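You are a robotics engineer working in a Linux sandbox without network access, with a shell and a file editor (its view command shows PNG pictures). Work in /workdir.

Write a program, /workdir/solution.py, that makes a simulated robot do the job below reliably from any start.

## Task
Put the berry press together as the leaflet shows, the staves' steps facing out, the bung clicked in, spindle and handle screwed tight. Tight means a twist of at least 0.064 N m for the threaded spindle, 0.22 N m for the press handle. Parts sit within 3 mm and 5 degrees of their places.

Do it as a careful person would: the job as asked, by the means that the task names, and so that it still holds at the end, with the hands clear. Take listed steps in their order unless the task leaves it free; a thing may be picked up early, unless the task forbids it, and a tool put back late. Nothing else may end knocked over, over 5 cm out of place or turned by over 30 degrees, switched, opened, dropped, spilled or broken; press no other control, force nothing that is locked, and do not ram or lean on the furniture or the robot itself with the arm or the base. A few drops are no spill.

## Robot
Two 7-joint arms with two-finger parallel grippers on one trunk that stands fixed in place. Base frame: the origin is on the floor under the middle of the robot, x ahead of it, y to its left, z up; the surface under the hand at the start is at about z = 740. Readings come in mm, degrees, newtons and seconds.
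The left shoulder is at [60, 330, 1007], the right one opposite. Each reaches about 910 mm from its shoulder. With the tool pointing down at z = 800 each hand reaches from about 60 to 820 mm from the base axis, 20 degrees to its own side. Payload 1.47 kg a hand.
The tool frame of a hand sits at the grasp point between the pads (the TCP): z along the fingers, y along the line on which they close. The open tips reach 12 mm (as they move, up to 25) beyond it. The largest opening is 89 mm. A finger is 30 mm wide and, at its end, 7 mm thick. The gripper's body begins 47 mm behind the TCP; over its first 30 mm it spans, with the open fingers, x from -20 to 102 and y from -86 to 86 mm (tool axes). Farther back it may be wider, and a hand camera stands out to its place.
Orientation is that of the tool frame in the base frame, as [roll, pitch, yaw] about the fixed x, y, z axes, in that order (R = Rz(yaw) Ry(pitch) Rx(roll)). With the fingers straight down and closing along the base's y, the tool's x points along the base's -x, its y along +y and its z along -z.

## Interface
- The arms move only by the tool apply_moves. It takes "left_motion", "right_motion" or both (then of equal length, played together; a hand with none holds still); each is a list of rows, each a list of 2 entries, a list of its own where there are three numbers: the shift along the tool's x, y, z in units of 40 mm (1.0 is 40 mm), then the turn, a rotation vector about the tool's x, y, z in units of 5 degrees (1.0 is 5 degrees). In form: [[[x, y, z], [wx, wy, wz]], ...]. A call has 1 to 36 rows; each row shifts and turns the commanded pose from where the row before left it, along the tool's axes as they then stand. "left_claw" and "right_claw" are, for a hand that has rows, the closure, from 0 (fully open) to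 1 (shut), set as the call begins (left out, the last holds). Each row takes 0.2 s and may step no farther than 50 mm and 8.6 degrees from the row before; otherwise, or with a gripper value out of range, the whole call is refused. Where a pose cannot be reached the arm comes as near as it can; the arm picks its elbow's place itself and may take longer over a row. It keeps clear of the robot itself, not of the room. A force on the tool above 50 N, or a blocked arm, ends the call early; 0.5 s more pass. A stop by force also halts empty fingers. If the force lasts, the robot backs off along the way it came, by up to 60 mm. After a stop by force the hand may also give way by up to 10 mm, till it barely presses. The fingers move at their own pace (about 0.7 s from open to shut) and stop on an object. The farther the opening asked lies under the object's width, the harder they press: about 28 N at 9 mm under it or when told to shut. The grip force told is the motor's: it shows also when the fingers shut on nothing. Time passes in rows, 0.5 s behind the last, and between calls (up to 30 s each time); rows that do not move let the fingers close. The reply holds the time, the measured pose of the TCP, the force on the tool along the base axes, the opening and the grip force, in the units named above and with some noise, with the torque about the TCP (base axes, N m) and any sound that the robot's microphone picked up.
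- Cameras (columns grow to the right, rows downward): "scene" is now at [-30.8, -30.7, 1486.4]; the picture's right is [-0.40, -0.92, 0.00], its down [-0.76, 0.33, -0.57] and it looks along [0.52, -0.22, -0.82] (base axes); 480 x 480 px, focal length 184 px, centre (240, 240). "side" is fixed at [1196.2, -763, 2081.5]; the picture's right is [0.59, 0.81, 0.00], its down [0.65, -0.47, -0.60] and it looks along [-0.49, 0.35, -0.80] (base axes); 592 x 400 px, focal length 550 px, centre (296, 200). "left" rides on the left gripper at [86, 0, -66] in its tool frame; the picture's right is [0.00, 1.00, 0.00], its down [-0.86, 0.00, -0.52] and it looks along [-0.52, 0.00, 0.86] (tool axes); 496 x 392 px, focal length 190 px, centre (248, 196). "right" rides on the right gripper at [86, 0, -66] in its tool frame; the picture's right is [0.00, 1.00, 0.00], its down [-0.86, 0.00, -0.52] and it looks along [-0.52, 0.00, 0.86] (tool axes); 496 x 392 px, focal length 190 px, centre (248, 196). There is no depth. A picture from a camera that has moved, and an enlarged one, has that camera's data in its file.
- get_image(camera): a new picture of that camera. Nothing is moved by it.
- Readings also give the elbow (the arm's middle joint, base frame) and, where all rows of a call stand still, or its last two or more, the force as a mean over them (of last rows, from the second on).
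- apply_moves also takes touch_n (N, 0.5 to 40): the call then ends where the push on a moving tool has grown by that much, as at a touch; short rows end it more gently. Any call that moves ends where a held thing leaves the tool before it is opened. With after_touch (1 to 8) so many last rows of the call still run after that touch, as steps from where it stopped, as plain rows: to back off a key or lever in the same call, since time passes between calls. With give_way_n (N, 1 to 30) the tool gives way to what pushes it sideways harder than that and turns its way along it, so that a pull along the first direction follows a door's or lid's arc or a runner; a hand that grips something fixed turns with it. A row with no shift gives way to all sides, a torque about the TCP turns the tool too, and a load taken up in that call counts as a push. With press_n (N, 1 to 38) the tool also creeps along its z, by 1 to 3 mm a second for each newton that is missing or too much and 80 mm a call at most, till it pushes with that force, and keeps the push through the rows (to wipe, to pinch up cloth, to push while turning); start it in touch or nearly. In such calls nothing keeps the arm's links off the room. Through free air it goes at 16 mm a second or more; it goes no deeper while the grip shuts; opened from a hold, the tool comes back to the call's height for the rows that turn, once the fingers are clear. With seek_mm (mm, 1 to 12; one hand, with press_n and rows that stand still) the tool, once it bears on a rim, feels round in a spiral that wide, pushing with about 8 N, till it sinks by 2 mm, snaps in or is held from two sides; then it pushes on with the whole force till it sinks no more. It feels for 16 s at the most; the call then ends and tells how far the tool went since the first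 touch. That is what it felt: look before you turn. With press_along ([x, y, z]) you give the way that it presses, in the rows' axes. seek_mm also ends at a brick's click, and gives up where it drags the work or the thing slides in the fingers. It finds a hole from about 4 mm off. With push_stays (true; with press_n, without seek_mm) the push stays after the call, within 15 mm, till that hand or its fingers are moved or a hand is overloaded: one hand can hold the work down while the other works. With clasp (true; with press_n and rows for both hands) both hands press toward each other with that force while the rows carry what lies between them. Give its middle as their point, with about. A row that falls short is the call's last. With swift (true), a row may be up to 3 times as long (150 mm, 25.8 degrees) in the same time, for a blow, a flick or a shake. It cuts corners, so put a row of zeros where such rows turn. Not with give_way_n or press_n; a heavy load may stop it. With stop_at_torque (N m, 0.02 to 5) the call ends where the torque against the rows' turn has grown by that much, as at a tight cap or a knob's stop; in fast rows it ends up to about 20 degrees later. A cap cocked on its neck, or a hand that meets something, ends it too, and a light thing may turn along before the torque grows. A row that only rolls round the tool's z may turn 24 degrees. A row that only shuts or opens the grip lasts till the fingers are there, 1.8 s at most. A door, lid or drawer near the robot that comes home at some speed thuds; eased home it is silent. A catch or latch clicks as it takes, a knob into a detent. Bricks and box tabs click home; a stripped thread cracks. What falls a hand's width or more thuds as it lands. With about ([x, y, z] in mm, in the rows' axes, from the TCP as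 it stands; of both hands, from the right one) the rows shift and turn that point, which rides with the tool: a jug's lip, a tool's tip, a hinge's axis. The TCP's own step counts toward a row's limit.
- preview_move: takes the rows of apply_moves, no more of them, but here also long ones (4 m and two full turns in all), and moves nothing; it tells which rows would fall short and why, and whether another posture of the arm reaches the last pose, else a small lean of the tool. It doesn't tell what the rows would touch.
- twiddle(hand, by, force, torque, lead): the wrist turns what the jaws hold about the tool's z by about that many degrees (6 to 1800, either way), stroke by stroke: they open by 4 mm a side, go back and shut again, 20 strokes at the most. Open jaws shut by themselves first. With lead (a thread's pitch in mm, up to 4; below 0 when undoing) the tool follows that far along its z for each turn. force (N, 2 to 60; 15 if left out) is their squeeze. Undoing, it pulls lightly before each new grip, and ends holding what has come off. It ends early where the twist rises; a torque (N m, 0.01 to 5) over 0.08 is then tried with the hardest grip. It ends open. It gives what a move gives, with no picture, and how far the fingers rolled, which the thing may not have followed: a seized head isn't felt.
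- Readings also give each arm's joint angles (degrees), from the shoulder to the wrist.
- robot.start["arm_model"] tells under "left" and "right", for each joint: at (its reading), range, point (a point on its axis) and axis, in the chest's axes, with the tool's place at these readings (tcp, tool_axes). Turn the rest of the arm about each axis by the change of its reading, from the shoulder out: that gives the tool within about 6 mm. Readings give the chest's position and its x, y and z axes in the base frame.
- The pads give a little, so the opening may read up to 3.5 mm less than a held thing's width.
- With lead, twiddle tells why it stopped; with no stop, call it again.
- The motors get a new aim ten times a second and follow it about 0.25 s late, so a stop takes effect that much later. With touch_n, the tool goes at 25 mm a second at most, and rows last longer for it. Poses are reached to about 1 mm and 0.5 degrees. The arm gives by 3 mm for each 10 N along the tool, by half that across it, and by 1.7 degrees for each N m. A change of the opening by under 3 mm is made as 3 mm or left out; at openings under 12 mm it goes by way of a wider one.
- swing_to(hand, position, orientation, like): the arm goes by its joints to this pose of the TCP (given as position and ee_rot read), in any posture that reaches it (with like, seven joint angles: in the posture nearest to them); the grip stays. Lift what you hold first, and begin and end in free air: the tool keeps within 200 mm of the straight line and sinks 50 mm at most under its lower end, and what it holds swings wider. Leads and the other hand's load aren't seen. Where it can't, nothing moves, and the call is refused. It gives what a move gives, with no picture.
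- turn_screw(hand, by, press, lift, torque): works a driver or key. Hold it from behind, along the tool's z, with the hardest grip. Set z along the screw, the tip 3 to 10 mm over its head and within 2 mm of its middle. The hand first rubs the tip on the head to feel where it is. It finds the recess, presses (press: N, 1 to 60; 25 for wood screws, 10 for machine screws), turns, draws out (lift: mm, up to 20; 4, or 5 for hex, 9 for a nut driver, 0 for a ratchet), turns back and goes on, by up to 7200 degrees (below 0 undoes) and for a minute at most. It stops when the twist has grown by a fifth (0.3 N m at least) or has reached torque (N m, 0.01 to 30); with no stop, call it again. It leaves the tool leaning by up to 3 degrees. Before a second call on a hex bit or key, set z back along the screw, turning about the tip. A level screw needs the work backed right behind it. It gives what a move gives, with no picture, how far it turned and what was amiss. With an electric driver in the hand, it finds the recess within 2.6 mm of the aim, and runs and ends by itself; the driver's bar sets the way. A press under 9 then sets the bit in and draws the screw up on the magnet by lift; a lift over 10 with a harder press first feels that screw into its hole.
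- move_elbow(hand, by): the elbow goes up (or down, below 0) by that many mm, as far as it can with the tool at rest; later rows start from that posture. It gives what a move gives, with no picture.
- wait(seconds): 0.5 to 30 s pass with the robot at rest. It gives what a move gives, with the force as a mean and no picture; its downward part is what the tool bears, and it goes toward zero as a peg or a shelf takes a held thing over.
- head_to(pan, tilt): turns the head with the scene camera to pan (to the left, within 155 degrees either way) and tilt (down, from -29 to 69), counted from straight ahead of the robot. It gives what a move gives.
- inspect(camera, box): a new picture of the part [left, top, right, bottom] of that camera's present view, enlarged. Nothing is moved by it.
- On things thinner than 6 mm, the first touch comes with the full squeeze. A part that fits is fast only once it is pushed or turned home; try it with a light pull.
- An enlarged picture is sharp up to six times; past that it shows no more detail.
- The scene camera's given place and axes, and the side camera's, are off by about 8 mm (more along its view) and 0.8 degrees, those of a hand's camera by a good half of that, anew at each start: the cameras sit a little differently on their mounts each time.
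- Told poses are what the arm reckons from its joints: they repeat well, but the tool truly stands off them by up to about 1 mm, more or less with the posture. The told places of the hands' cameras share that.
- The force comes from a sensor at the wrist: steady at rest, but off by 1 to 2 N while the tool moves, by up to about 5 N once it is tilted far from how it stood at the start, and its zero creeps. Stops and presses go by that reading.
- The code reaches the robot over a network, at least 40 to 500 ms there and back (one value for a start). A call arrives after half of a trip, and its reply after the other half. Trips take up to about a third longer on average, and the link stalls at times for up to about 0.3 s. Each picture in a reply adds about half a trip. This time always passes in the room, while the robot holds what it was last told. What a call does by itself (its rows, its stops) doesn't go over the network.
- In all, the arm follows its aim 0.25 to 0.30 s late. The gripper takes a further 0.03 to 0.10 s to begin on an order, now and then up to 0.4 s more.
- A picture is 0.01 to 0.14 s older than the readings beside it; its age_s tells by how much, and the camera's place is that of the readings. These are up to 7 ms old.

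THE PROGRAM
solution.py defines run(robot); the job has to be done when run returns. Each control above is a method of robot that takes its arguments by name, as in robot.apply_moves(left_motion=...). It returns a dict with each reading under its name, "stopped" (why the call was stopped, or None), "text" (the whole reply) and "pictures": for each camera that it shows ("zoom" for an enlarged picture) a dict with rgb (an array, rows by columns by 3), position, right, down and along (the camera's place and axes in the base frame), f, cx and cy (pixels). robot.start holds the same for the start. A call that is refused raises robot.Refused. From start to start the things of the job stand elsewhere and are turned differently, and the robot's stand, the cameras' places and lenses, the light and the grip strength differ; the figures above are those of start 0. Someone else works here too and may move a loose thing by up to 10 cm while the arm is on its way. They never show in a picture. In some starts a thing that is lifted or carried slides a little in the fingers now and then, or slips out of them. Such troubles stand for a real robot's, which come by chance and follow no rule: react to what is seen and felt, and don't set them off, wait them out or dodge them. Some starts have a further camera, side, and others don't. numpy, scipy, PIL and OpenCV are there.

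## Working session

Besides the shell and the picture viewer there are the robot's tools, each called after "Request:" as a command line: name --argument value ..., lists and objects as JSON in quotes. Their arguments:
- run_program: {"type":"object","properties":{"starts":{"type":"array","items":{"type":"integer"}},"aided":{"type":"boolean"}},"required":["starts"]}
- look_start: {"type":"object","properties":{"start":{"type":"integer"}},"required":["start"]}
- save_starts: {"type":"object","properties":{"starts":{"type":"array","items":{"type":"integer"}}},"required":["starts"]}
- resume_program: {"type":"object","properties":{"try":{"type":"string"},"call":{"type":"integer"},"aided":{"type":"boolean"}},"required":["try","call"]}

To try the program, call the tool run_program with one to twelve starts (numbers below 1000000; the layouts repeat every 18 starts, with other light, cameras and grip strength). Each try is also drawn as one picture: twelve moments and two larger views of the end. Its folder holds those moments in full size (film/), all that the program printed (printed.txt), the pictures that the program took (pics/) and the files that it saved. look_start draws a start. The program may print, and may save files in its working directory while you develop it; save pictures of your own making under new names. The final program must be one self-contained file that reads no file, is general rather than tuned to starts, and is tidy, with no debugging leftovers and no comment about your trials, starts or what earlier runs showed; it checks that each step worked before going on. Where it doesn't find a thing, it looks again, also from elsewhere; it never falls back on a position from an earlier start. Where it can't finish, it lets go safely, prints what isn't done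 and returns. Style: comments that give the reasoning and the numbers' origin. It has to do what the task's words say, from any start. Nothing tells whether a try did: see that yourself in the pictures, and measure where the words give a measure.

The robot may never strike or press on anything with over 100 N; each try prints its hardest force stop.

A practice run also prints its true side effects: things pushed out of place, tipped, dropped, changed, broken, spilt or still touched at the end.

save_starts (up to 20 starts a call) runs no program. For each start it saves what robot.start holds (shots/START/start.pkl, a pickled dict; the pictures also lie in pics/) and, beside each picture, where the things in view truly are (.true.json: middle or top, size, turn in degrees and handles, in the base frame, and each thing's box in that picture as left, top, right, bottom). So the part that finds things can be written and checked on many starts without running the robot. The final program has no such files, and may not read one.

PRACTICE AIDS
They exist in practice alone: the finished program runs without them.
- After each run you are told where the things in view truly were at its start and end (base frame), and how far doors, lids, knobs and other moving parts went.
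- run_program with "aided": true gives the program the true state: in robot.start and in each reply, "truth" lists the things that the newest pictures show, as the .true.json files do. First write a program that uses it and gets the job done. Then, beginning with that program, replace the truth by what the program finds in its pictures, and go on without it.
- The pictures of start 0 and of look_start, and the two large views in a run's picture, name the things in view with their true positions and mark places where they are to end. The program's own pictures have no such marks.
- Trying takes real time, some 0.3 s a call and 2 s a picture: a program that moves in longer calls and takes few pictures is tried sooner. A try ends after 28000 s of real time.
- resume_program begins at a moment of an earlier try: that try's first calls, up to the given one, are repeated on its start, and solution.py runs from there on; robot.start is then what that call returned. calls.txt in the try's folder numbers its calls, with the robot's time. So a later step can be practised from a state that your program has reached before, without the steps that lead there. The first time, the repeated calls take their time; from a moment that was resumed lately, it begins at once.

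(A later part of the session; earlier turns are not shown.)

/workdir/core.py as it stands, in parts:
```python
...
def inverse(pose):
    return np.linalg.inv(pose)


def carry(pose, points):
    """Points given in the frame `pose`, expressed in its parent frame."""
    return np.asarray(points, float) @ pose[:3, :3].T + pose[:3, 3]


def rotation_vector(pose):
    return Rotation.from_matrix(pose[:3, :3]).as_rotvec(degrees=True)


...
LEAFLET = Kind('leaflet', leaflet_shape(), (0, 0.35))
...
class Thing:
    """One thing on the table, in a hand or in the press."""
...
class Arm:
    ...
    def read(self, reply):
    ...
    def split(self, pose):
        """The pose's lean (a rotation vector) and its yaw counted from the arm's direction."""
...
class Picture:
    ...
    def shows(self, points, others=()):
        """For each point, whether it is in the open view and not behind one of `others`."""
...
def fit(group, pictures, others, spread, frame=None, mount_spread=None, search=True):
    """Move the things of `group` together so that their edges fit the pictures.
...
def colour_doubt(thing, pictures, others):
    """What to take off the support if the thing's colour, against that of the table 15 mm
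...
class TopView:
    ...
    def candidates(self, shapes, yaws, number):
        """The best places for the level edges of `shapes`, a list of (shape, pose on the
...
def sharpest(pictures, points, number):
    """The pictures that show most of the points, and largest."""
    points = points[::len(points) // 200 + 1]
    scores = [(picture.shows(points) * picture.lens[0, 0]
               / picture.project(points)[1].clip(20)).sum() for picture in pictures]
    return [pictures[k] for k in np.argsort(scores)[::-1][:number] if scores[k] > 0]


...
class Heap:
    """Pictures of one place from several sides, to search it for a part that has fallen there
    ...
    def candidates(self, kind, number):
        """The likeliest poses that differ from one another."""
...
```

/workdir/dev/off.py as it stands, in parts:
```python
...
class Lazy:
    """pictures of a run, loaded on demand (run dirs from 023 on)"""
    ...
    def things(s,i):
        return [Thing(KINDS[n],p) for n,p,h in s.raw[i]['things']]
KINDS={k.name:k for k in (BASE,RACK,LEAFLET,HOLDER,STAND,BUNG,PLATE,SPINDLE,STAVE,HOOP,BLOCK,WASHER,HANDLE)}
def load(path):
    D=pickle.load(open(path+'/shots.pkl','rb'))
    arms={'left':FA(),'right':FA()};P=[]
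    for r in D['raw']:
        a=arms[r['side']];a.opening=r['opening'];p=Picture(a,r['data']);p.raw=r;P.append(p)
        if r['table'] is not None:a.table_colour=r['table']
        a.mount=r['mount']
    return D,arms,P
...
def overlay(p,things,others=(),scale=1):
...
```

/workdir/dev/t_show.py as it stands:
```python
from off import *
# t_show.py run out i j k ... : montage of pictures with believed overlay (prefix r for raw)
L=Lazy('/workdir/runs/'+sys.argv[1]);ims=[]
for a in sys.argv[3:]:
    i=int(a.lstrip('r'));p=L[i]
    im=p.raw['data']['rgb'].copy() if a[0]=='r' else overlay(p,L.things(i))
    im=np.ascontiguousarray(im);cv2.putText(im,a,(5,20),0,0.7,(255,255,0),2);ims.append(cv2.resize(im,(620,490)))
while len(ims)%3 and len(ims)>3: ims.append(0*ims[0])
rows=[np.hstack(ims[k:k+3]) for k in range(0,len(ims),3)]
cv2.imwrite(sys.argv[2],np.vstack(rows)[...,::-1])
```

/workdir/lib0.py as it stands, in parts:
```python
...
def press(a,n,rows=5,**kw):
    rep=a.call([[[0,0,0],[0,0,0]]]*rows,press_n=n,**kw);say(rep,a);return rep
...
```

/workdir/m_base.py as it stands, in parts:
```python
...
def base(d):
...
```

View /tmp/m.png

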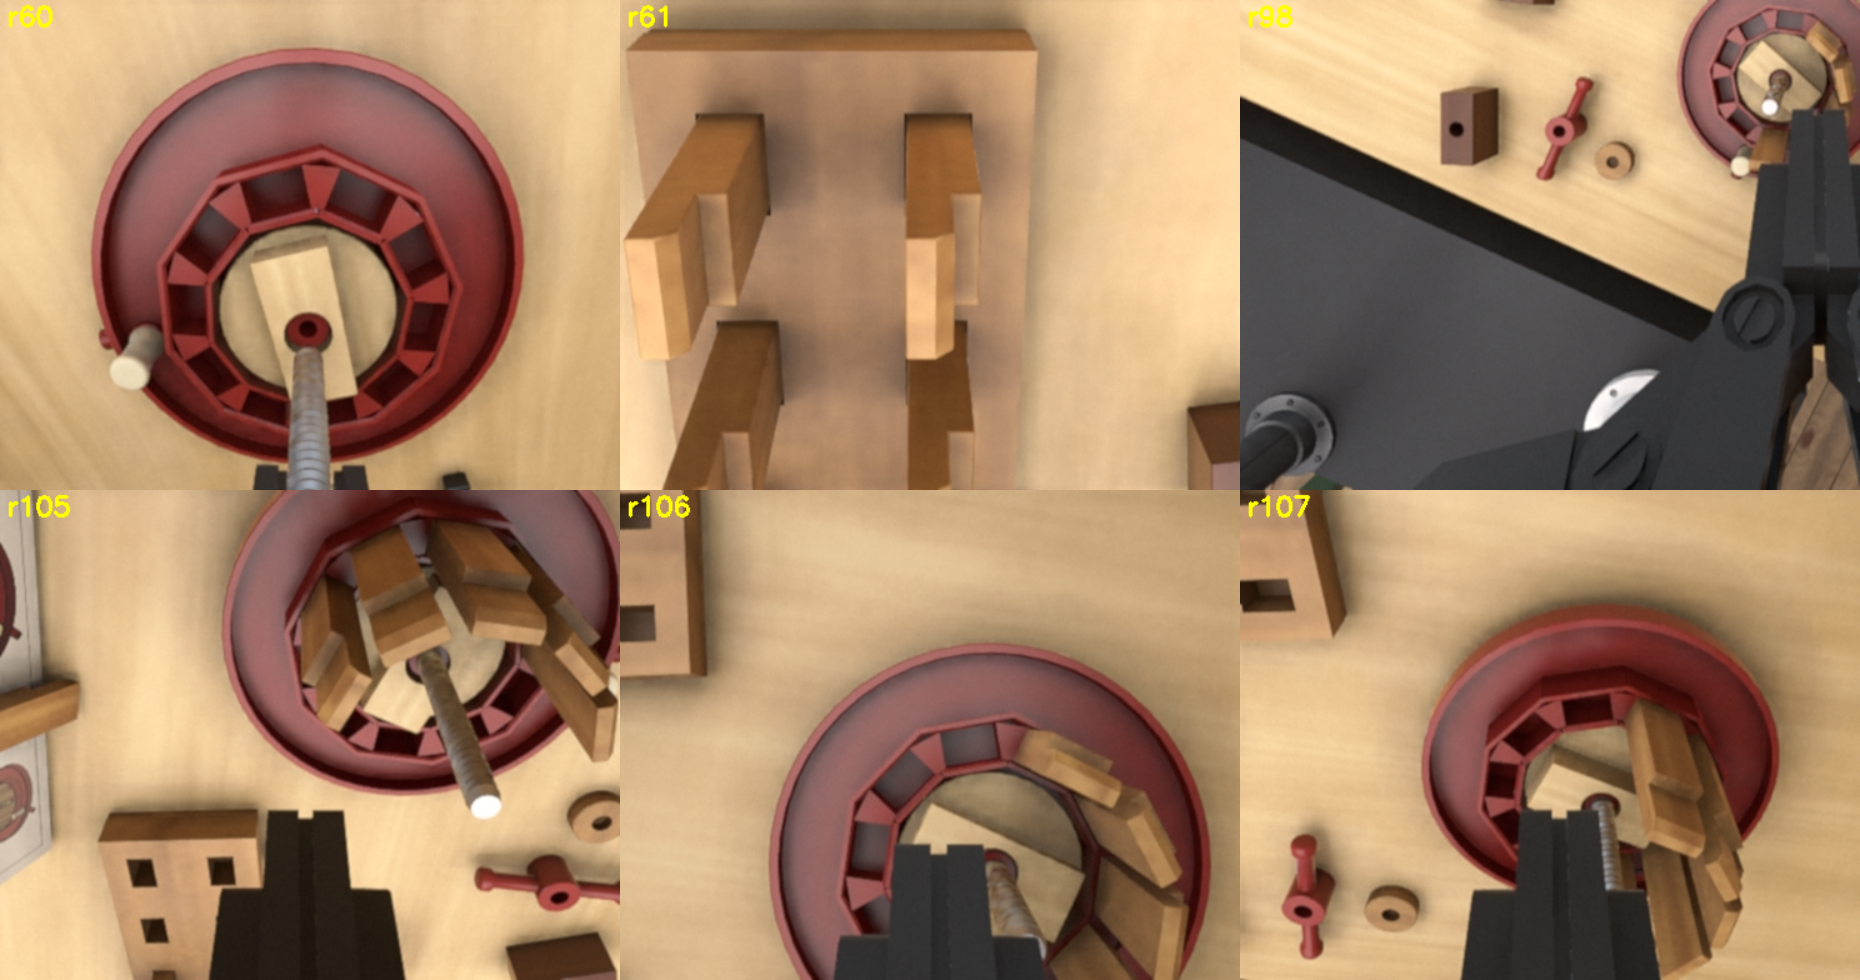

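```bash
cd /workdir/dev && cat > t_inhand.py <<'EOF'
from off import *
import re,collections
out=collections.defaultdict(list)
for run in sorted(glob.glob('/workdir/runs/%s_*'%sys.argv[1])):
    R=pickle.load(open(run+'/shots.pkl','rb'))['raw'];log=open(run+'/log.txt').read()
    for m in re.finditer(r'\[(\d+)\] held',log):
        i=int(m.group(1))
        if i+1>=len(R): continue
        r0,r1=R[i],R[i+1]
        h=[k for k,t in enumerate(r1['things']) if t[2]=='hand'];h0=[k for k,t in enumerate(R[i-1]['things']) if t[2]=='hand']
        if not h or not h0: continue
        name,after,_=r1['things'][h[0]]
        if name in('bung','handle'): continue
        nominal=r1['tool']@inverse(R[i-1]['tool'])@R[i-1]['things'][h0[0]][1]
        taken=r1['tool']@inverse(r0['tool'])@[t for t in r0['things'] if t[2]=='hand'][0][1]
        K=KINDS[name];c=carry(after,K.middle)
        t=min(r1['truth'],key=lambda x:np.linalg.norm(c-x['centre']))
        if np.linalg.norm(c-t['centre'])>15: continue
        tl=lambda P:np.degrees(np.arccos(min(1,P[2,2])))
        Rt=r1['tool'][:3,:3]
        out[name].append([t['tilt'],tl(nominal),tl(taken),tl(after)]+list((carry(nominal,K.middle)-t['centre'])@Rt)+list((carry(taken,K.middle)-t['centre'])@Rt)+list((c-t['centre'])@Rt))
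for n,v in out.items():
    v=np.array(v);print(n,len(v),'tilt true',v[:,0].mean().round(2),'| rms(true - nominal, taken, held)',[np.sqrt(((v[:,0]-v[:,k])**2).mean()).round(2) for k in(1,2,3)])
    for k,s in((4,'nominal'),(7,'taken'),(10,'held')): print('    ',s,'mean',v[:,k:k+3].mean(0),'sd',v[:,k:k+3].std(0))
EOF
python3 t_inhand.py 026; cd ..; grep -c "\] lost" runs/026_*/log.txt | tr '\n' ' '; grep -n "Setback" runs/026_start225/log.txt | cut -c1-110 | head -30
```

```text
plate 11 tilt true 0.18 | rms(true - nominal, taken, held) [np.float64(0.47), np.float64(0.65), np.float64(0.48)]
     nominal mean [ 0.52 -0.09 -0.16] sd [0.71 0.33 0.74]
     taken mean [ 0.11  0.08 -0.16] sd [0.62 0.53 0.73]
     held mean [ 0.33 -0.21 -0.27] sd [0.67 0.81 0.6 ]
spindle 11 tilt true 1.18 | rms(true - nominal, taken, held) [np.float64(0.39), np.float64(0.75), np.float64(1.04)]
     nominal mean [0.92 0.07 0.6 ] sd [0.68 0.29 0.6 ]
     taken mean [0.2  0.02 0.6 ] sd [1.04 0.58 0.6 ]
     held mean [ 1.33 -0.    1.04] sd [0.79 0.65 0.68]
stave 109 tilt true 0.6 | rms(true - nominal, taken, held) [np.float64(2.6), np.float64(2.76), np.float64(0.68)]
     nominal mean [-2.01 10.2  -1.4 ] sd [ 25.23 106.28  14.29]
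     taken mean [-2.5  10.22 -1.4 ] sd [ 25.19 106.39  14.29]
     held mean [ 0.04 -0.14  0.35] sd [0.78 0.67 0.79]
hoop 9 tilt true 1.22 | rms(true - nominal, taken, held) [np.float64(0.32), np.float64(0.54), np.float64(1.1)]
     nominal mean [ 0.3  -0.12  0.18] sd [0.64 0.22 0.49]
     taken mean [ 0.75 -0.34  0.07] sd [0.58 0.63 0.66]
     held mean [ 0.76 -0.06  0.01] sd [0.57 0.73 0.65]
block 18 tilt true 0.33 | rms(true - nominal, taken, held) [np.float64(0.53), np.float64(0.82), np.float64(0.48)]
     nominal mean [ 0.5   0.02 -0.15] sd [0.6  0.3  1.13]
     taken mean [ 0.11 -0.08 -0.15] sd [0.79 0.58 1.13]
     held mean [ 0.88 -0.01 -0.54] sd [0.88 0.57 0.65]
washer 9 tilt true 0.67 | rms(true - nominal, taken, held) [np.float64(0.43), np.float64(0.32), np.float64(0.69)]
     nominal mean [ 0.45 -0.2  -0.19] sd [0.47 0.28 0.6 ]
     taken mean [ 0.27 -0.15 -0.19] sd [0.72 0.67 0.6 ]
     held mean [ 0.29 -0.27 -0.24] sd [0.71 0.8  0.78]
runs/026_start216/log.txt:0 runs/026_start217/log.txt:0 runs/026_start218/log.txt:1 runs/026_start219/log.txt:0 runs/026_start220/log.txt:0 runs/026_start221/log.txt:0 runs/026_start222/log.txt:0 runs/026_start223/log.txt:0 runs/026_start224/log.txt:0 runs/026_start225/log.txt:0 runs/026_start226/log.txt:2 runs/026_start227/log.txt:0 44:Setback in fitting the bung: the fingers did not get the bung.
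229:Setback in fitting stave 5: the left hand met something on its way down.
288:Setback in fitting stave 8: the stave is not where it was.
299:Setback in fitting stave 8: the fingers did not get the stave.
306:Setback in fitting stave 8: there is no way to get the stave to its seat.
332:Setback in fitting stave 9: the stave is not where it was.
342:Setback in fitting stave 9: the stave lies otherwise than it seemed.
352:Setback in fitting stave 9: the left hand met something on its way down.
378:Setback in fitting stave 10: no loose stave is in sight.
388:Setback in fitting stave 10: the stave is not where it was.
398:Setback in fitting stave 10: the stave is not where it was.
405:Setback in fitting stave 10: there is no way to get the stave to its seat.
412:Setback in fitting stave 10: no loose stave is in sight.
419:Setback in fitting stave 10: no loose stave is in sight.
426:Setback in fitting stave 10: there is no way to get the stave to its seat.
```

```bash
cd /workdir/dev && cat > t_inhand.py <<'EOF'
from off import *
import re,collections
out=collections.defaultdict(list)
for run in sorted(glob.glob('/workdir/runs/%s_*'%sys.argv[1])):
    R=pickle.load(open(run+'/shots.pkl','rb'))['raw'];log=open(run+'/log.txt').read()
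    for m in re.finditer(r'\[(\d+)\] held[^\n]*\n(?:.*press.*\n)*.*?\[(\d+)\] press \S+ \[(.*?)\].*\n.*insert \[0. 0.\] (\S+)',log):
        i,j=int(m.group(1)),int(m.group(2));base=np.array(m.group(3).split(),float);left=float(m.group(4))
        r0,r1=R[i],R[j]
        h=[k for k,t in enumerate(r1['things']) if t[2]=='hand'];h0=[k for k,t in enumerate(R[i-1]['things']) if t[2]=='hand']
        if not h or not h0: continue
        name,after,_=r1['things'][h[0]]
        if name in('bung','handle'): continue
        nominal=r1['tool']@inverse(R[i-1]['tool'])@R[i-1]['things'][h0[0]][1]
        taken=r1['tool']@inverse(r0['tool'])@[t for t in r0['things'] if t[2]=='hand'][0][1]
        K=KINDS[name];c=carry(after,K.middle)
        t=min(r1['truth'],key=lambda x:np.linalg.norm(c-x['centre']))
        tb=np.array([455+50*round((base[0]-455)/50),50*round(base[1]/50),740]);eb=base-tb
        tl=lambda P:np.degrees(np.arccos(min(1,P[2,2])))
        Rt=r1['tool'][:3,:3]
        out[name].append([t['tilt'],tl(nominal),tl(taken),tl(after)]+sum((list((carry(P,K.middle)-t['centre']-eb)@Rt) for P in(nominal,taken,after)),[])+list(eb@Rt)+[left])
for n,v in out.items():
    v=np.array(v);print(n,len(v),'tilt true',v[:,0].mean().round(2),'| rms(true - nominal, taken, held)',np.array([np.sqrt(((v[:,0]-v[:,k])**2).mean()) for k in(1,2,3)]))
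    for k,s in((4,'nominal'),(7,'taken'),(10,'held'),(13,'base')): print('    ',s,'mean',v[:,k:k+3].mean(0),'sd',v[:,k:k+3].std(0))
    if n=='stave':
        miss=v[:,-1]>10;print('missed',miss.mean());print(v[miss][:,[0,1,2,3,4,5,7,8,10,11,12]])
EOF
python3 t_inhand.py 026; cd ..;  f() { sed -n "$2,$3p" runs/$1/log.txt | grep -v '^\(right\|left\)[_ ]\|^chest\|^head pan' | sed 's/^    //; s/  */ /g' | cut -c1-${W:-170}; }; f 026_start225 218 236; echo ...; f 026_start225 276 306
```

```text
plate 11 tilt true 0.27 | rms(true - nominal, taken, held) [0.47 0.54 0.41]
     nominal mean [ 0.3   0.05 -0.19] sd [1.   0.7  0.86]
     taken mean [-0.11  0.21 -0.19] sd [0.8  0.97 0.85]
     held mean [ 0.11 -0.08 -0.3 ] sd [0.5  0.36 0.39]
     base mean [ 0.25 -0.06  0.  ] sd [0.54 0.54 0.  ]
spindle 11 tilt true 1.36 | rms(true - nominal, taken, held) [0.44 0.86 1.24]
     nominal mean [0.41 0.26 0.88] sd [0.47 0.56 0.47]
     taken mean [-0.31  0.22  0.88] sd [0.74 0.78 0.47]
     held mean [0.82 0.19 1.32] sd [0.54 0.41 0.7 ]
     base mean [ 0.36 -0.05 -0.01] sd [0.53 0.52 0.02]
stave 108 tilt true 0.55 | rms(true - nominal, taken, held) [0.42 0.59 0.66]
     nominal mean [-0.02 -0.13 -0.04] sd [0.68 0.66 1.28]
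     taken mean [-0.52 -0.12 -0.04] sd [1.02 0.77 1.29]
     held mean [-0.39 -0.24  0.34] sd [0.67 0.58 0.76]
     base mean [ 0.45  0.1  -0.  ] sd [0.53 0.57 0.01]
missed 0.39814814814814814
[[ 1.    0.5   0.53  0.11 -0.18 -0.13 -1.31  0.22 -0.85 -0.74  0.8 ]
 [ 0.    0.51  0.33  0.3   0.21 -0.11 -0.81 -0.32 -0.82  0.01  0.32]
 [ 0.    0.1   0.26  0.16  0.24 -0.46 -0.29 -0.66 -0.23 -0.31  0.03]
 [ 0.    0.32  0.58  0.11  0.53  0.82 -0.14  0.97 -0.51  0.22 -0.85]
 [ 1.    1.02  1.5   0.51  0.07 -0.72  0.82 -0.39 -0.42 -1.37  0.84]
 [ 1.    1.17  0.41  0.1  -0.47 -0.26 -1.45 -0.04 -1.11 -0.16  1.69]
 [ 1.    1.13  1.04  0.13  0.42 -0.18 -0.5  -0.2   0.2  -0.15  0.15]
 [ 0.    0.41  0.38  0.28  1.   -0.07  0.63  0.54  0.5  -0.09 -1.27]
 [ 1.    0.5   0.19  0.22  0.62 -1.57 -0.38 -1.75 -0.23 -0.65  0.48]
 [ 1.    0.41  0.57  0.23 -0.12  0.41 -1.1  -0.3  -0.62  0.81  1.01]
 [ 1.    0.4   0.41  0.28 -0.44 -0.32 -0.26  0.43 -0.36 -0.14  1.19]
 [ 0.    0.45  0.02  0.23  0.41 -0.53  0.8  -0.12  0.99 -0.33  0.03]
 [ 1.    1.08  0.22  0.23 -0.88  0.11 -0.15  0.25 -0.08 -0.64  0.63]
 [ 0.    0.71  0.58  0.34 -0.47  0.06 -0.45  0.36 -0.14  1.28 -0.35]
 [ 1.    0.91  1.17  0.16  0.03  0.13  0.89  0.7   0.08  0.81 -0.39]
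 [ 0.    0.5   0.33  0.23 -1.01  0.15 -0.28  0.59 -0.29  0.36 -0.16]
 [ 0.    0.36  0.41  0.33  0.22  0.54  0.5   0.44  0.55 -0.    0.64]
 [ 1.    0.58  0.52  0.12 -0.12  0.29 -0.39 -0.47 -0.2  -0.24  0.41]
 [ 1.    0.82  0.69  0.2  -0.06  1.13 -0.45  1.3  -0.01  0.63  0.99]
 [ 1.    1.22  1.32  0.22  0.13 -0.06 -1.92  0.09 -1.06 -0.08  0.47]
 [ 1.    0.41  0.09  0.12  0.85 -0.12 -0.24  0.41 -0.31 -0.17  1.1 ]
 [ 0.    0.28  0.18  0.05  0.01  1.43 -0.03  1.39 -0.04  0.6  -0.1 ]
 [ 1.    0.92  0.51  0.22 -0.73  1.72 -0.74  1.48 -0.51  0.22  0.81]
 [ 1.    0.94  0.52  0.28  0.26 -0.85 -1.08 -1.17 -1.09  0.06 -0.22]
 [ 0.    0.    0.95  0.12 -0.66 -1.18  1.08 -1.    0.47 -0.88 -0.37]
 [ 1.    1.41  0.53  0.23 -0.35  0.6  -1.09 -0.12 -1.13 -0.47  1.57]
 [ 1.    1.02  0.57  0.12 -1.03 -0.24 -2.17 -0.95 -1.63 -0.35  2.48]
 [ 0.    0.2   0.54  0.36  0.89  0.32  0.77  0.36  0.49 -0.53 -0.36]
 [ 1.    0.9   0.55  0.46 -0.92  0.36 -0.93  0.09 -0.57 -0.23  2.16]
 [ 1.    0.86  0.05  0.16  1.38 -0.36  0.09 -0.19  0.03 -0.12  0.72]
 [ 1.    0.41  0.53  0.37  0.19 -0.32  1.06 -0.51  1.   -1.28  0.24]
 [ 0.    0.42  0.25  0.05 -0.18 -0.2   0.24 -0.59  0.1  -0.3   0.14]
 [ 1.    1.02  0.55  0.23 -1.82  0.44 -1.64  0.6  -2.16 -0.1   0.86]
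 [ 2.    1.1   0.7   0.1  -1.47  0.93 -2.86  0.91 -2.37  0.6   0.86]
 [ 0.    0.    0.51  0.28  0.81  0.18 -0.39  1.56 -0.39  0.21 -0.51]
 [ 0.    0.5   1.28  0.25 -0.45 -0.11 -0.42 -0.05 -0.33 -0.66 -0.13]
 [ 1.    0.91  1.49  0.12  0.48  0.41 -1.76 -0.09 -0.72 -0.52  1.03]
 [ 1.    0.85  2.53  0.25  1.36 -0.98  2.3  -1.48  0.25 -0.6  -0.71]
 [ 2.    1.63  2.19  0.13 -1.74 -0.86 -3.33 -1.38 -1.79 -1.14  0.89]
 [ 2.    1.84  2.45  0.45 -1.05 -0.94 -4.13 -1.24 -2.22 -0.86  1.93]
 [ 1.    1.22  2.43  0.27 -0.22 -1.33 -3.69 -1.72 -1.99 -0.96  2.  ]
 [ 1.    1.2   0.41  0.24  0.2  -1.81 -0.99 -1.89 -0.82 -1.44  0.73]
 [ 1.    1.52  0.38  0.15 -0.76 -0.83 -1.54 -0.99 -1.29 -1.07  0.66]]
hoop 9 tilt true 1.22 | rms(true - nominal, taken, held) [0.32 0.54 1.1 ]
     nominal mean [-0.32  0.06  0.19] sd [0.81 0.67 0.49]
     taken mean [ 0.14 -0.16  0.07] sd [0.81 0.93 0.65]
     held mean [0.15 0.12 0.01] sd [0.78 0.55 0.64]
     base mean [ 0.61 -0.18 -0.  ] sd [0.44 0.59 0.02]
block 18 tilt true 0.33 | rms(true - nominal, taken, held) [0.53 0.82 0.48]
     nominal mean [ 0.11 -0.06 -0.15] sd [0.46 0.68 1.13]
     taken mean [-0.27 -0.15 -0.15] sd [0.7  0.76 1.13]
     held mean [ 0.49 -0.08 -0.54] sd [0.7  0.55 0.65]
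     base mean [ 0.38  0.07 -0.  ] sd [0.48 0.51 0.  ]
washer 9 tilt true 0.67 | rms(true - nominal, taken, held) [0.43 0.32 0.69]
     nominal mean [ 0.07 -0.13 -0.18] sd [0.67 0.53 0.61]
     taken mean [-0.11 -0.08 -0.18] sd [0.91 0.95 0.61]
     held mean [-0.09 -0.2  -0.23] sd [0.91 0.54 0.78]
     base mean [ 0.38 -0.07 -0.  ] sd [0.49 0.57 0.01]
[103] seated stave 0.83 2.59 1.02 [0.84 0.11 0.54]
[103] ===== stave 5 1086.5
[103] pick stave [660.58 156.24 798.3 ] left grip 29 cost 0.32 11.93 [618.64 2.74 853. ] yaw [0. 0. 0.] 115.89
[104] sight 0.83 [ 0.22 -1.61 0. ] 0.47
[104] lookalike stave [0.82, 0.53]
[104] gripped 9.2 [ 0.2 -1. 0.2] [0.39 0.24]
[105] taken 0.67 [-0.98 1.82 0.03] [ 0.89 1.38 -0.34]
[105] deliver [616.45 3.9 852.97] 11.56 [-1.64 -0.08 -0. ] 270.03
[106] held 0.77 [-0. -0.96 -0.79] [ 0.24 -0.87 0.26] [0.77, 0.75, 0.47, 0.71, 0.69]
[106] touch [-0.32 -0.94 20.89] [-0.4 -0.4 0.3]
[106] touch [-0.42 -0.94 20.99] [-0.3 -1.1 0.1]
Setback in fitting stave 5: the left hand met something on its way down.
[118] deliver [381.31 204.31 852.21] 10.52 [-1.14 0.51 0. ] 201.29
[119] held 0.8 [ 0. -0.11 -0.24] [-0.38 0.12 -0.04] [0.8, 0.61, 0.53, 0.75, 0.74]
[119] set down 1.23 [-0.3 -0.5 -0.1]
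[119] pick stave [380.14 200.14 792.3 ] right grip 29 cost 0.3 1.82 direct yaw [0. 0. 0.] 120.98
[120] sight 0.88 [-1.51 -1.1 0. ] 0.58
[120] lookalike stave [0.88, 0.61]
[120] gripped 9.2 [ 0.4 -0.7 -0.1] [0.43 0.34]
...
[138] gripped 8.7 [ 0.5 -0.5 0.2] [0.54 0.1 ]
[139] taken 0.81 [ 0.09 -0.55 0. ] [-0.23 -0.19 0.24]
[139] deliver seat 1.63 [ 0.08 -0.29 0. ] 121.38
[140] held 0.82 [ 0. 1.08 -0.49] [-0.05 -0.15 -0.29] [0.82, 0.66, 0.55, 0.78, 0.59]
[141] press 0.83 [ 554.41 -149.89 740. ] 0.16
[142] press 0.83 [ 554.64 -149.89 740. ] 0.18
[142] insert [0. 0.] 0.39 [ 0.5 -0.7 0. ] [ 0.01 -0.33]
[143] seated stave 0.78 0.05 0.56 [ 0.36 -0.27 -0.86]
[143] ===== stave 8 1368.9
[143] pick stave [582.75 306.4 798.3 ] left grip 29 cost 0.39 10.63 [382.74 178.64 853. ] yaw [0. 0. 0.] 102.41
[144] sight 0.09 [4.3 4.87 0. ] 2.72
[144] lookalike stave [0.09, 0.07]
Setback in fitting stave 8: the stave is not where it was.
[156] lookalike stave [0.62, 0.57]
[161] lookalike stave [0.5, 0.45]
[161] fallen 0.33 [582.33 234.99 781.83] [-0.17 0.99 -0. ] 1.91
[161] fallen 0.31 [562.18 232.42 780.03] [ 0.15 -0.96 -0.22] -1.89
[161] fallen 0.31 [561.84 234.95 781.07] [-0.15 0.97 0.2 ] -5.37
[161] find stave [0.61, 0.48, 0.1, 0.08, 0.33, 0.31, 0.31] [678.87 49.05 792.3 ] [0. 0. 1.] [0.99 0.15 0. ]
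[161] pick stave [678.87 49.05 792.3 ] left grip 36 cost 4.24 12.97 [354.22 83.88 845.3 ] yaw [-34.58 -5.39 -0. ] 302.19
[162] sight 0.48 [2.12 1.21 0. ] 6.51
[162] lookalike stave [0.48, 0.48]
[162] gripped 15.2 [-0.7 0.1 -1.4] [0.85 0.26]
Setback in fitting stave 8: the fingers did not get the stave.
[174] lookalike stave [0.5, 0.43]
[179] lookalike stave [0.53, 0.48]
[179] fallen 0.32 [582.18 232.24 782.61] [-0.16 0.99 0. ] 2.62
[179] fallen 0.3 [557.48 226.92 748.81] [ 0.15 -0.99 0.05] -23.59
[179] fallen 0.29 [556.41 223.01 748.02] [-0.13 0.99 -0.09] -1.93
[179] find stave [0.48, 0.52, 0.05, 0.05, 0.32, 0.3, 0.29] [577.98 228.74 751.9 ] [-0.17 0.99 0. ] [0.99 0.17 0. ]
Setback in fitting stave 8: there is no way to get the stave to its seat.
```

```bash
cd /workdir && grep -h "rack" runs/026_start*/log.txt | grep -v "^  *\[[0-9]*\] pick" | sed 's/  */ /g' | cut -c1-130 | head -40; cd dev;  python3 t_show.py 026_start225 /tmp/m.png 14 15 16 17 10 11
```

```text
 [17] lookalike rack [0.79, 0.55]
 [17] find rack [0.0, 0.74] [519.87 30.96 753.9 ] [0. 0. 1.] [-1. -0. 0.]
 [17] lookalike rack [0.74, 0.53]
 [17] find rack [0.0, 0.75] [402.02 48.01 753.9 ] [0. 0. 1.] [-0.99 0.11 0. ]
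 [17] lookalike rack [0.78, 0.59]
 [17] find rack [0.0, 0.77] [607.96 20.66 753.9 ] [0. 0. 1.] [-0.97 -0.25 0. ]
 [17] lookalike rack [0.79, 0.57]
 [17] find rack [0.0, 0.76] [560.48 37.15 753.9 ] [0. 0. 1.] [-1. 0.08 0. ]
 [17] lookalike rack [0.82, 0.6]
 [17] find rack [0.0, 0.8] [594.7 171.01 753.9 ] [0. 0. 1.] [-0.97 -0.25 0. ]
 [17] lookalike rack [0.81, 0.59]
 [17] find rack [0.0, 0.81] [567.48 11.51 753.9 ] [0. 0. 1.] [-1. 0.02 0. ]
 [17] lookalike rack [0.86, 0.62]
 [17] find rack [0.0, 0.79] [639.56 183.13 753.9 ] [0. 0. 1.] [-0.99 -0.17 0. ]
 [17] lookalike rack [0.88, 0.64]
 [17] find rack [0.0, 0.86] [621.84 114.89 753.9 ] [0. 0. 1.] [-1. -0.02 0. ]
 [17] lookalike rack [0.8, 0.58]
 [17] find rack [0.0, 0.79] [550.32 106.64 753.9 ] [0. 0. 1.] [-0.97 -0.25 0. ]
 [17] lookalike rack [0.76, 0.55]
 [17] find rack [0.0, 0.74] [626.49 204.73 753.9 ] [0. 0. 1.] [-0.99 -0.17 0. ]
 [234] lookalike rack [0.85, 0.82]
 [234] find rack [0.1, 0.84] [380.04 185.55 753.9 ] [0. 0. 1.] [-0.88 0.47 0. ]
 [17] lookalike rack [0.71, 0.55]
 [17] find rack [0.0, 0.7] [543.78 -14.18 753.9 ] [0. 0. 1.] [-0.98 -0.18 0. ]
 [17] lookalike rack [0.78, 0.56]
 [17] find rack [0.0, 0.72] [516.14 86.17 753.9 ] [0. 0. 1.] [-0.98 0.19 0. ]
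```

View /workdir/runs/026_start225/film.png

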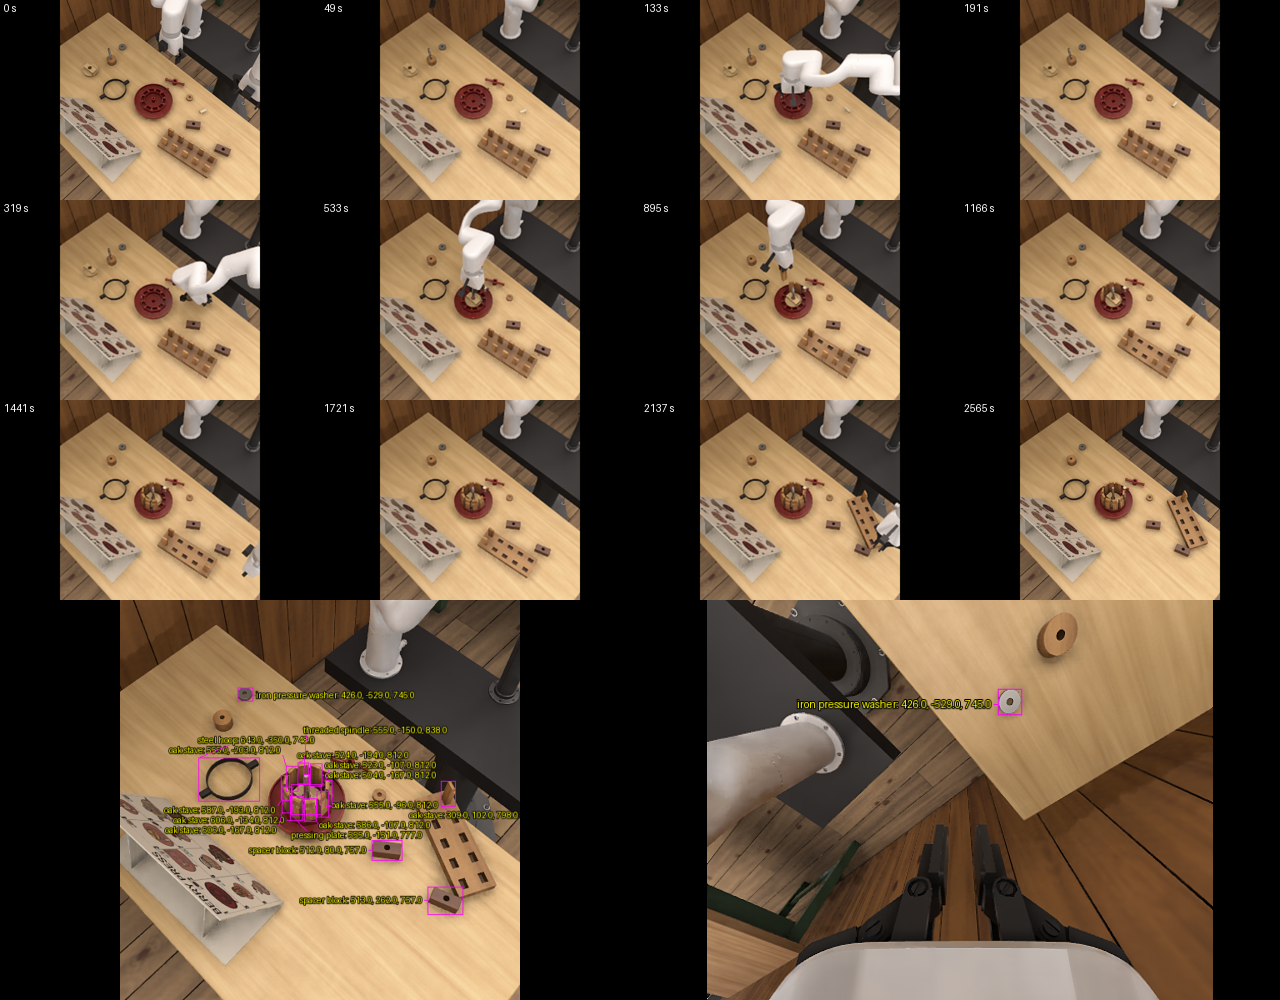

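```bash
cd /workdir && for f in runs/02[36]_*/log.txt; do awk -v f=$f '/\] (pick|gripped|taken|deliver|held|press|insert|touch) /{prev2=prev; prev=$2} /\] pick /{pk=$3" "$4" "$5" "$6" "$7} /\] lost /{l=$0; sub(/\].*\[/,"[",l); print substr(f,6,12), pk, "| after", prev, "|", $3,$4,$5,$6,$7} /^stopped in row/{print "      ", substr($0,1,20)}' $f; done | cut -c1-150; echo; for f in runs/026_*/log.txt; do echo -n "${f:14:3}: "; grep "\] held" $f | sed 's/.*held [^[]*\[\([^]]*\)\].*/\1/' | awk '{if($3>2.2) printf "%d:%.1f ", NR,$3} END{print " n=" NR}'; done
```

```text
023_start109 handle [ 287.24 -318.28 753. | after insert | 0.0 [ 457.6 -249.1 1024.8]
       stopped in row 3 (ri
023_start109 handle [ 454.02 -248.73 906.93] | after gripped | 0.0 [ 454.5 -247.1 956.2]
       stopped in row 4 (ri
023_start109 handle [ 453.15 -248.94 906.8 | after gripped | 0.0 [ 453.6 -248.4 955.2]
       stopped in row 4 (ri
023_start109 handle [ 453.02 -248.54 906.33] | after gripped | 0.0 [ 452.9 -248.5 953.8]
       stopped in row 4 (ri
023_start109 handle [ 452.55 -248.37 905.87] | after gripped | 0.0 [ 452.3 -247.6 955.
       stopped in row 4 (ri
023_start109 handle [ 453.42 -247.73 907.19] | after gripped | 0.0 [ 454. -248.2 955.3]
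       stopped in row 4 (ri
023_start110 spindle [ 547.8 -680.83 799.8 | after insert | 0.0 [ 557. -249.7 1007.9]
       stopped in row 3 (ri
023_start110 spindle [ 555.19 -252.1 843.84] | after gripped | 0.0 [ 558.5 -251.2 986.3]
       stopped in row 2 (ri
023_start111 bung [ 350.71 -224.51 748.55] | after deliver | 0.0 [ 338.5 -215.1 919.6]
       stopped in row 13 (l
023_start111 spindle [ 477.13 -684.87 799.8 | after insert | 0.0 [ 506.8 -250.5 1010.3]
       stopped in row 3 (ri
023_start111 spindle [ 504.64 -250.62 843.92] | after gripped | 0.0 [ 507.7 -251.7 991.9]
       stopped in row 2 (ri
023_start111 spindle [ 504.17 -250.09 843.52] | after gripped | 0.0 [ 507.4 -248.2 991.3]
       stopped in row 2 (ri
023_start111 spindle [ 504.43 -249.08 843.93] | after gripped | 0.0 [ 507.6 -251.3 990.8]
       stopped in row 2 (ri
023_start111 spindle [ 503.85 -249.3 844.15] | after gripped | 0.0 [ 509.1 -252.5 999.5]
       stopped in row 2 (ri
023_start111 spindle [ 500.66 -247.49 843.68] | after gripped | 0.0 [ 502. -246.4 990.4]
       stopped in row 2 (ri
023_start112 handle [ 345.92 -194.17 753. | after insert | 0.0 [ 506.5 -147.2 1023.3]
       stopped in row 3 (ri
023_start112 handle [ 505.43 -149.98 906.68] | after gripped | 0.0 [ 506.5 -149.3 957.1]
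       stopped in row 1 (ri
023_start112 handle [ 504.98 -150.2 906.88] | after gripped | 0.0 [ 505.9 -149.1 956.
       stopped in row 4 (ri
023_start112 handle [ 503.06 -148.39 906.94] | after gripped | 0.0 [ 503.8 -145.5 957.1]
       stopped in row 1 (ri
023_start112 handle [ 503.28 -148.29 906.78] | after gripped | 0.0 [ 503.3 -147.7 955.9]
       stopped in row 4 (ri
023_start112 handle [ 503.18 -148.47 907.04] | after gripped | 0.0 [ 502.6 -145.7 956.8]
       stopped in row 1 (ri
023_start113 hoop [ 563.7 -525.37 748.45] | after gripped | 0.0 [ 563.2 -448. 901.9]
       stopped in row 3 (ri
023_start113 hoop [ 563.36 -525.5 748.45] | after deliver | 0.0 [ 560.2 -444.1 938.6]
       stopped in row 3 (ri
023_start114 plate [ 520.06 -338.55 757. | after gripped | 0.0 [ 520.1 -337.9 918.9]
       stopped in row 3 (ri
023_start114 spindle [ 651.27 -573.75 799.8 | after insert | 0.0 [ 606.1 -149.9 1020.4]
       stopped in row 3 (ri
023_start114 spindle [ 605.15 -148.83 843.95] | after gripped | 0.0 [ 606.4 -149.9 940.4]
       stopped in row 1 (ri
023_start114 spindle [ 605.54 -149.27 844.41] | after gripped | 0.0 [ 608.2 -149.4 990.8]
       stopped in row 2 (ri
023_start114 spindle [ 605.33 -149.39 844.29] | after gripped | 0.0 [ 608.3 -150.8 994.9]
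       stopped in row 2 (ri
023_start114 spindle [ 604.81 -148.2 844.25] | after gripped | 0.0 [ 608.1 -149.8 1000.6]
       stopped in row 2 (ri
023_start114 spindle [ 604.86 -148.2 844.55] | after gripped | 0.0 [ 608.7 -149.7 998.9]
       stopped in row 2 (ri
023_start115 handle [295.85 35.33 753. ] | after insert | 0.0 [ 506.7 -148. 1029.3]
       stopped in row 3 (ri
023_start115 handle [ 504.62 -149.73 907.05] | after gripped | 0.0 [ 504.8 -148.6 956.2]
       stopped in row 4 (ri
023_start115 handle [ 504.68 -149.28 906.97] | after gripped | 0.0 [ 504.9 -149.1 955.3]
       stopped in row 4 (ri
023_start115 handle [ 504.58 -149.75 907.35] | after gripped | 0.0 [ 504.2 -149.1 955.1]
       stopped in row 4 (ri
023_start115 handle [ 503.75 -149.87 907.35] | after gripped | 0.0 [ 504.7 -148. 956.6]
       stopped in row 4 (ri
023_start115 handle [ 504.61 -148.93 907.2 | after gripped | 0.0 [ 503.4 -149.9 955.6]
       stopped in row 4 (ri
023_start119 bung [374.09 -6.18 748.55] right | after held | 0.0 [376.6 -71. 787. ]
       stopped in row 24 (r
023_start120 spindle [ 589.61 -594.57 799.8 | after insert | 0.0 [ 556.4 -199.6 1018.5]
       stopped in row 3 (ri
023_start120 spindle [ 554.55 -200.4 843.05] | after gripped | 0.0 [ 557.9 -200.7 994.3]
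       stopped in row 2 (ri
023_start120 spindle [ 554.5 -200.71 843.2 | after gripped | 0.0 [ 558. -199.8 991.3]
       stopped in row 2 (ri
023_start120 spindle [ 554.55 -200.51 843.56] | after gripped | 0.0 [ 558. -201.5 998.9]
       stopped in row 2 (ri
023_start120 spindle [ 554.41 -200.61 843.55] | after gripped | 0.0 [ 558.7 -200.1 993.8]
       stopped in row 2 (ri
023_start120 spindle [ 554.8 -201.74 843.44] | after gripped | 0.0 [ 558.2 -202.2 997.9]
       stopped in row 2 (ri
023_start121 bung [553.16 -46.64 748.55] right | after held | 0.0 [597.4 6.8 822.6] _elbow:
       stopped in row 17 (r
023_start122 plate [ 373.38 -407.24 757. | after insert | 0.0 [ 455. -198.3 819.8]
       stopped in row 3 (ri
023_start122 stave [507.47 4.94 798.3 ] | after gripped | 0.0 [510.6 4.5 972.6] [182.8,
       stopped in row 3 (ri
026_start218 washer [ 383.66 -507.39 745.6 | after deliver | 0.0 [ 433.9 -434.7 936.6]
       stopped in row 6 (ri
026_start226 plate [ 343.91 -552.7 757. | after deliver | 0.0 [ 398. -429.3 919.3]
       stopped in row 9 (ri
026_start226 stave [578.83 -62.92 798.3 ] | after deliver | 0.0 [ 510. -266.5 1024.3]
       stopped in row 22 (r

216:  n=22
217:  n=21
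218: 5:2.9 13:3.5 15:6.8  n=23
219:  n=23
220:  n=28
221: 8:7.2 10:3.2 11:2.5  n=21
222:  n=31
223:  n=1
224: 8:4.8 12:8.6 16:5.3 21:2.9  n=25
225: 24:12.6  n=26
226: 13:2.7  n=14
227:  n=24
```

```bash
cd /workdir/dev && cat > t_heap2.py <<'EOF'
from off import *
# t_heap2.py run first last kind x y : Heap on overview pictures
L=Lazy('/workdir/runs/'+sys.argv[1]);a,b=int(sys.argv[2]),int(sys.argv[3]);K=KINDS[sys.argv[4]];c=np.array([float(sys.argv[5]),float(sys.argv[6]),780])
known=L.things(b);P=[L[i] for i in range(a,b+1)]
pts=c+np.mgrid[-96:97:24,-96:97:24,0:1].reshape(3,-1).T
S=sharpest(P,pts,4);print([P.index(p)+a for p in S],[round(p.shows(pts).mean(),2) for p in S])
print([(t.pose[:3,3],rotation_vector(t.pose)) for t in known if t.kind is LEAFLET])
t0=time.time();h=Heap(S,c,[t for t in known if t.kind is not LEAFLET]);C=h.candidates(K,30);print('cpu',time.time()-t0)
res=[]
for k,pose in enumerate(C):
    t=Thing(K,pose);s=fit([t],S,[x for x in known if x.kind is not LEAFLET],(4,4,4,6,6,6));res.append((s,colour_doubt(t,S,known),k,t))
res.sort(key=lambda r:-r[0]+r[1])
for s,d,k,t in res[:6]: print(k,round(s,2),round(d,2),t.middle,t.pose[:3,2],t.pose[:3,0])
cv2.imwrite('/tmp/m.png',np.vstack([np.hstack([overlay(p,[res[0][3]],scale=1.5) for p in S[k:k+2]]) for k in(0,2)])[...,::-1])
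EOF
python3 t_heap2.py 026_start226 93 104 stave 640 -260
```

```text
[101, 99, 95, 97] [np.float64(0.96), np.float64(0.78), np.float64(0.73), np.float64(0.64)]
[(array([ 652., -316.,  740.]), array([0., 0., 0.]))]
cpu 40.395418882369995
0 0.77 0.05 [ 663.62 -226.57  786.29] [-0.5   0.09 -0.86] [ 0.87  0.02 -0.5 ]
6 0.77 0.05 [ 663.99 -226.48  787.21] [-0.51  0.1  -0.85] [ 0.86  0.06 -0.51]
7 0.77 0.05 [ 664.11 -226.71  786.81] [-0.51  0.1  -0.85] [ 0.86  0.01 -0.51]
14 0.76 0.06 [ 664.13 -226.89  786.94] [-0.51  0.1  -0.85] [ 0.86  0.   -0.51]
3 0.74 0.05 [ 662.97 -226.08  786.83] [-0.49  0.09 -0.87] [ 0.87  0.13 -0.48]
8 0.72 0.06 [ 663.93 -226.27  787.63] [ 0.51 -0.09  0.85] [ 0.86  0.1  -0.5 ]
```

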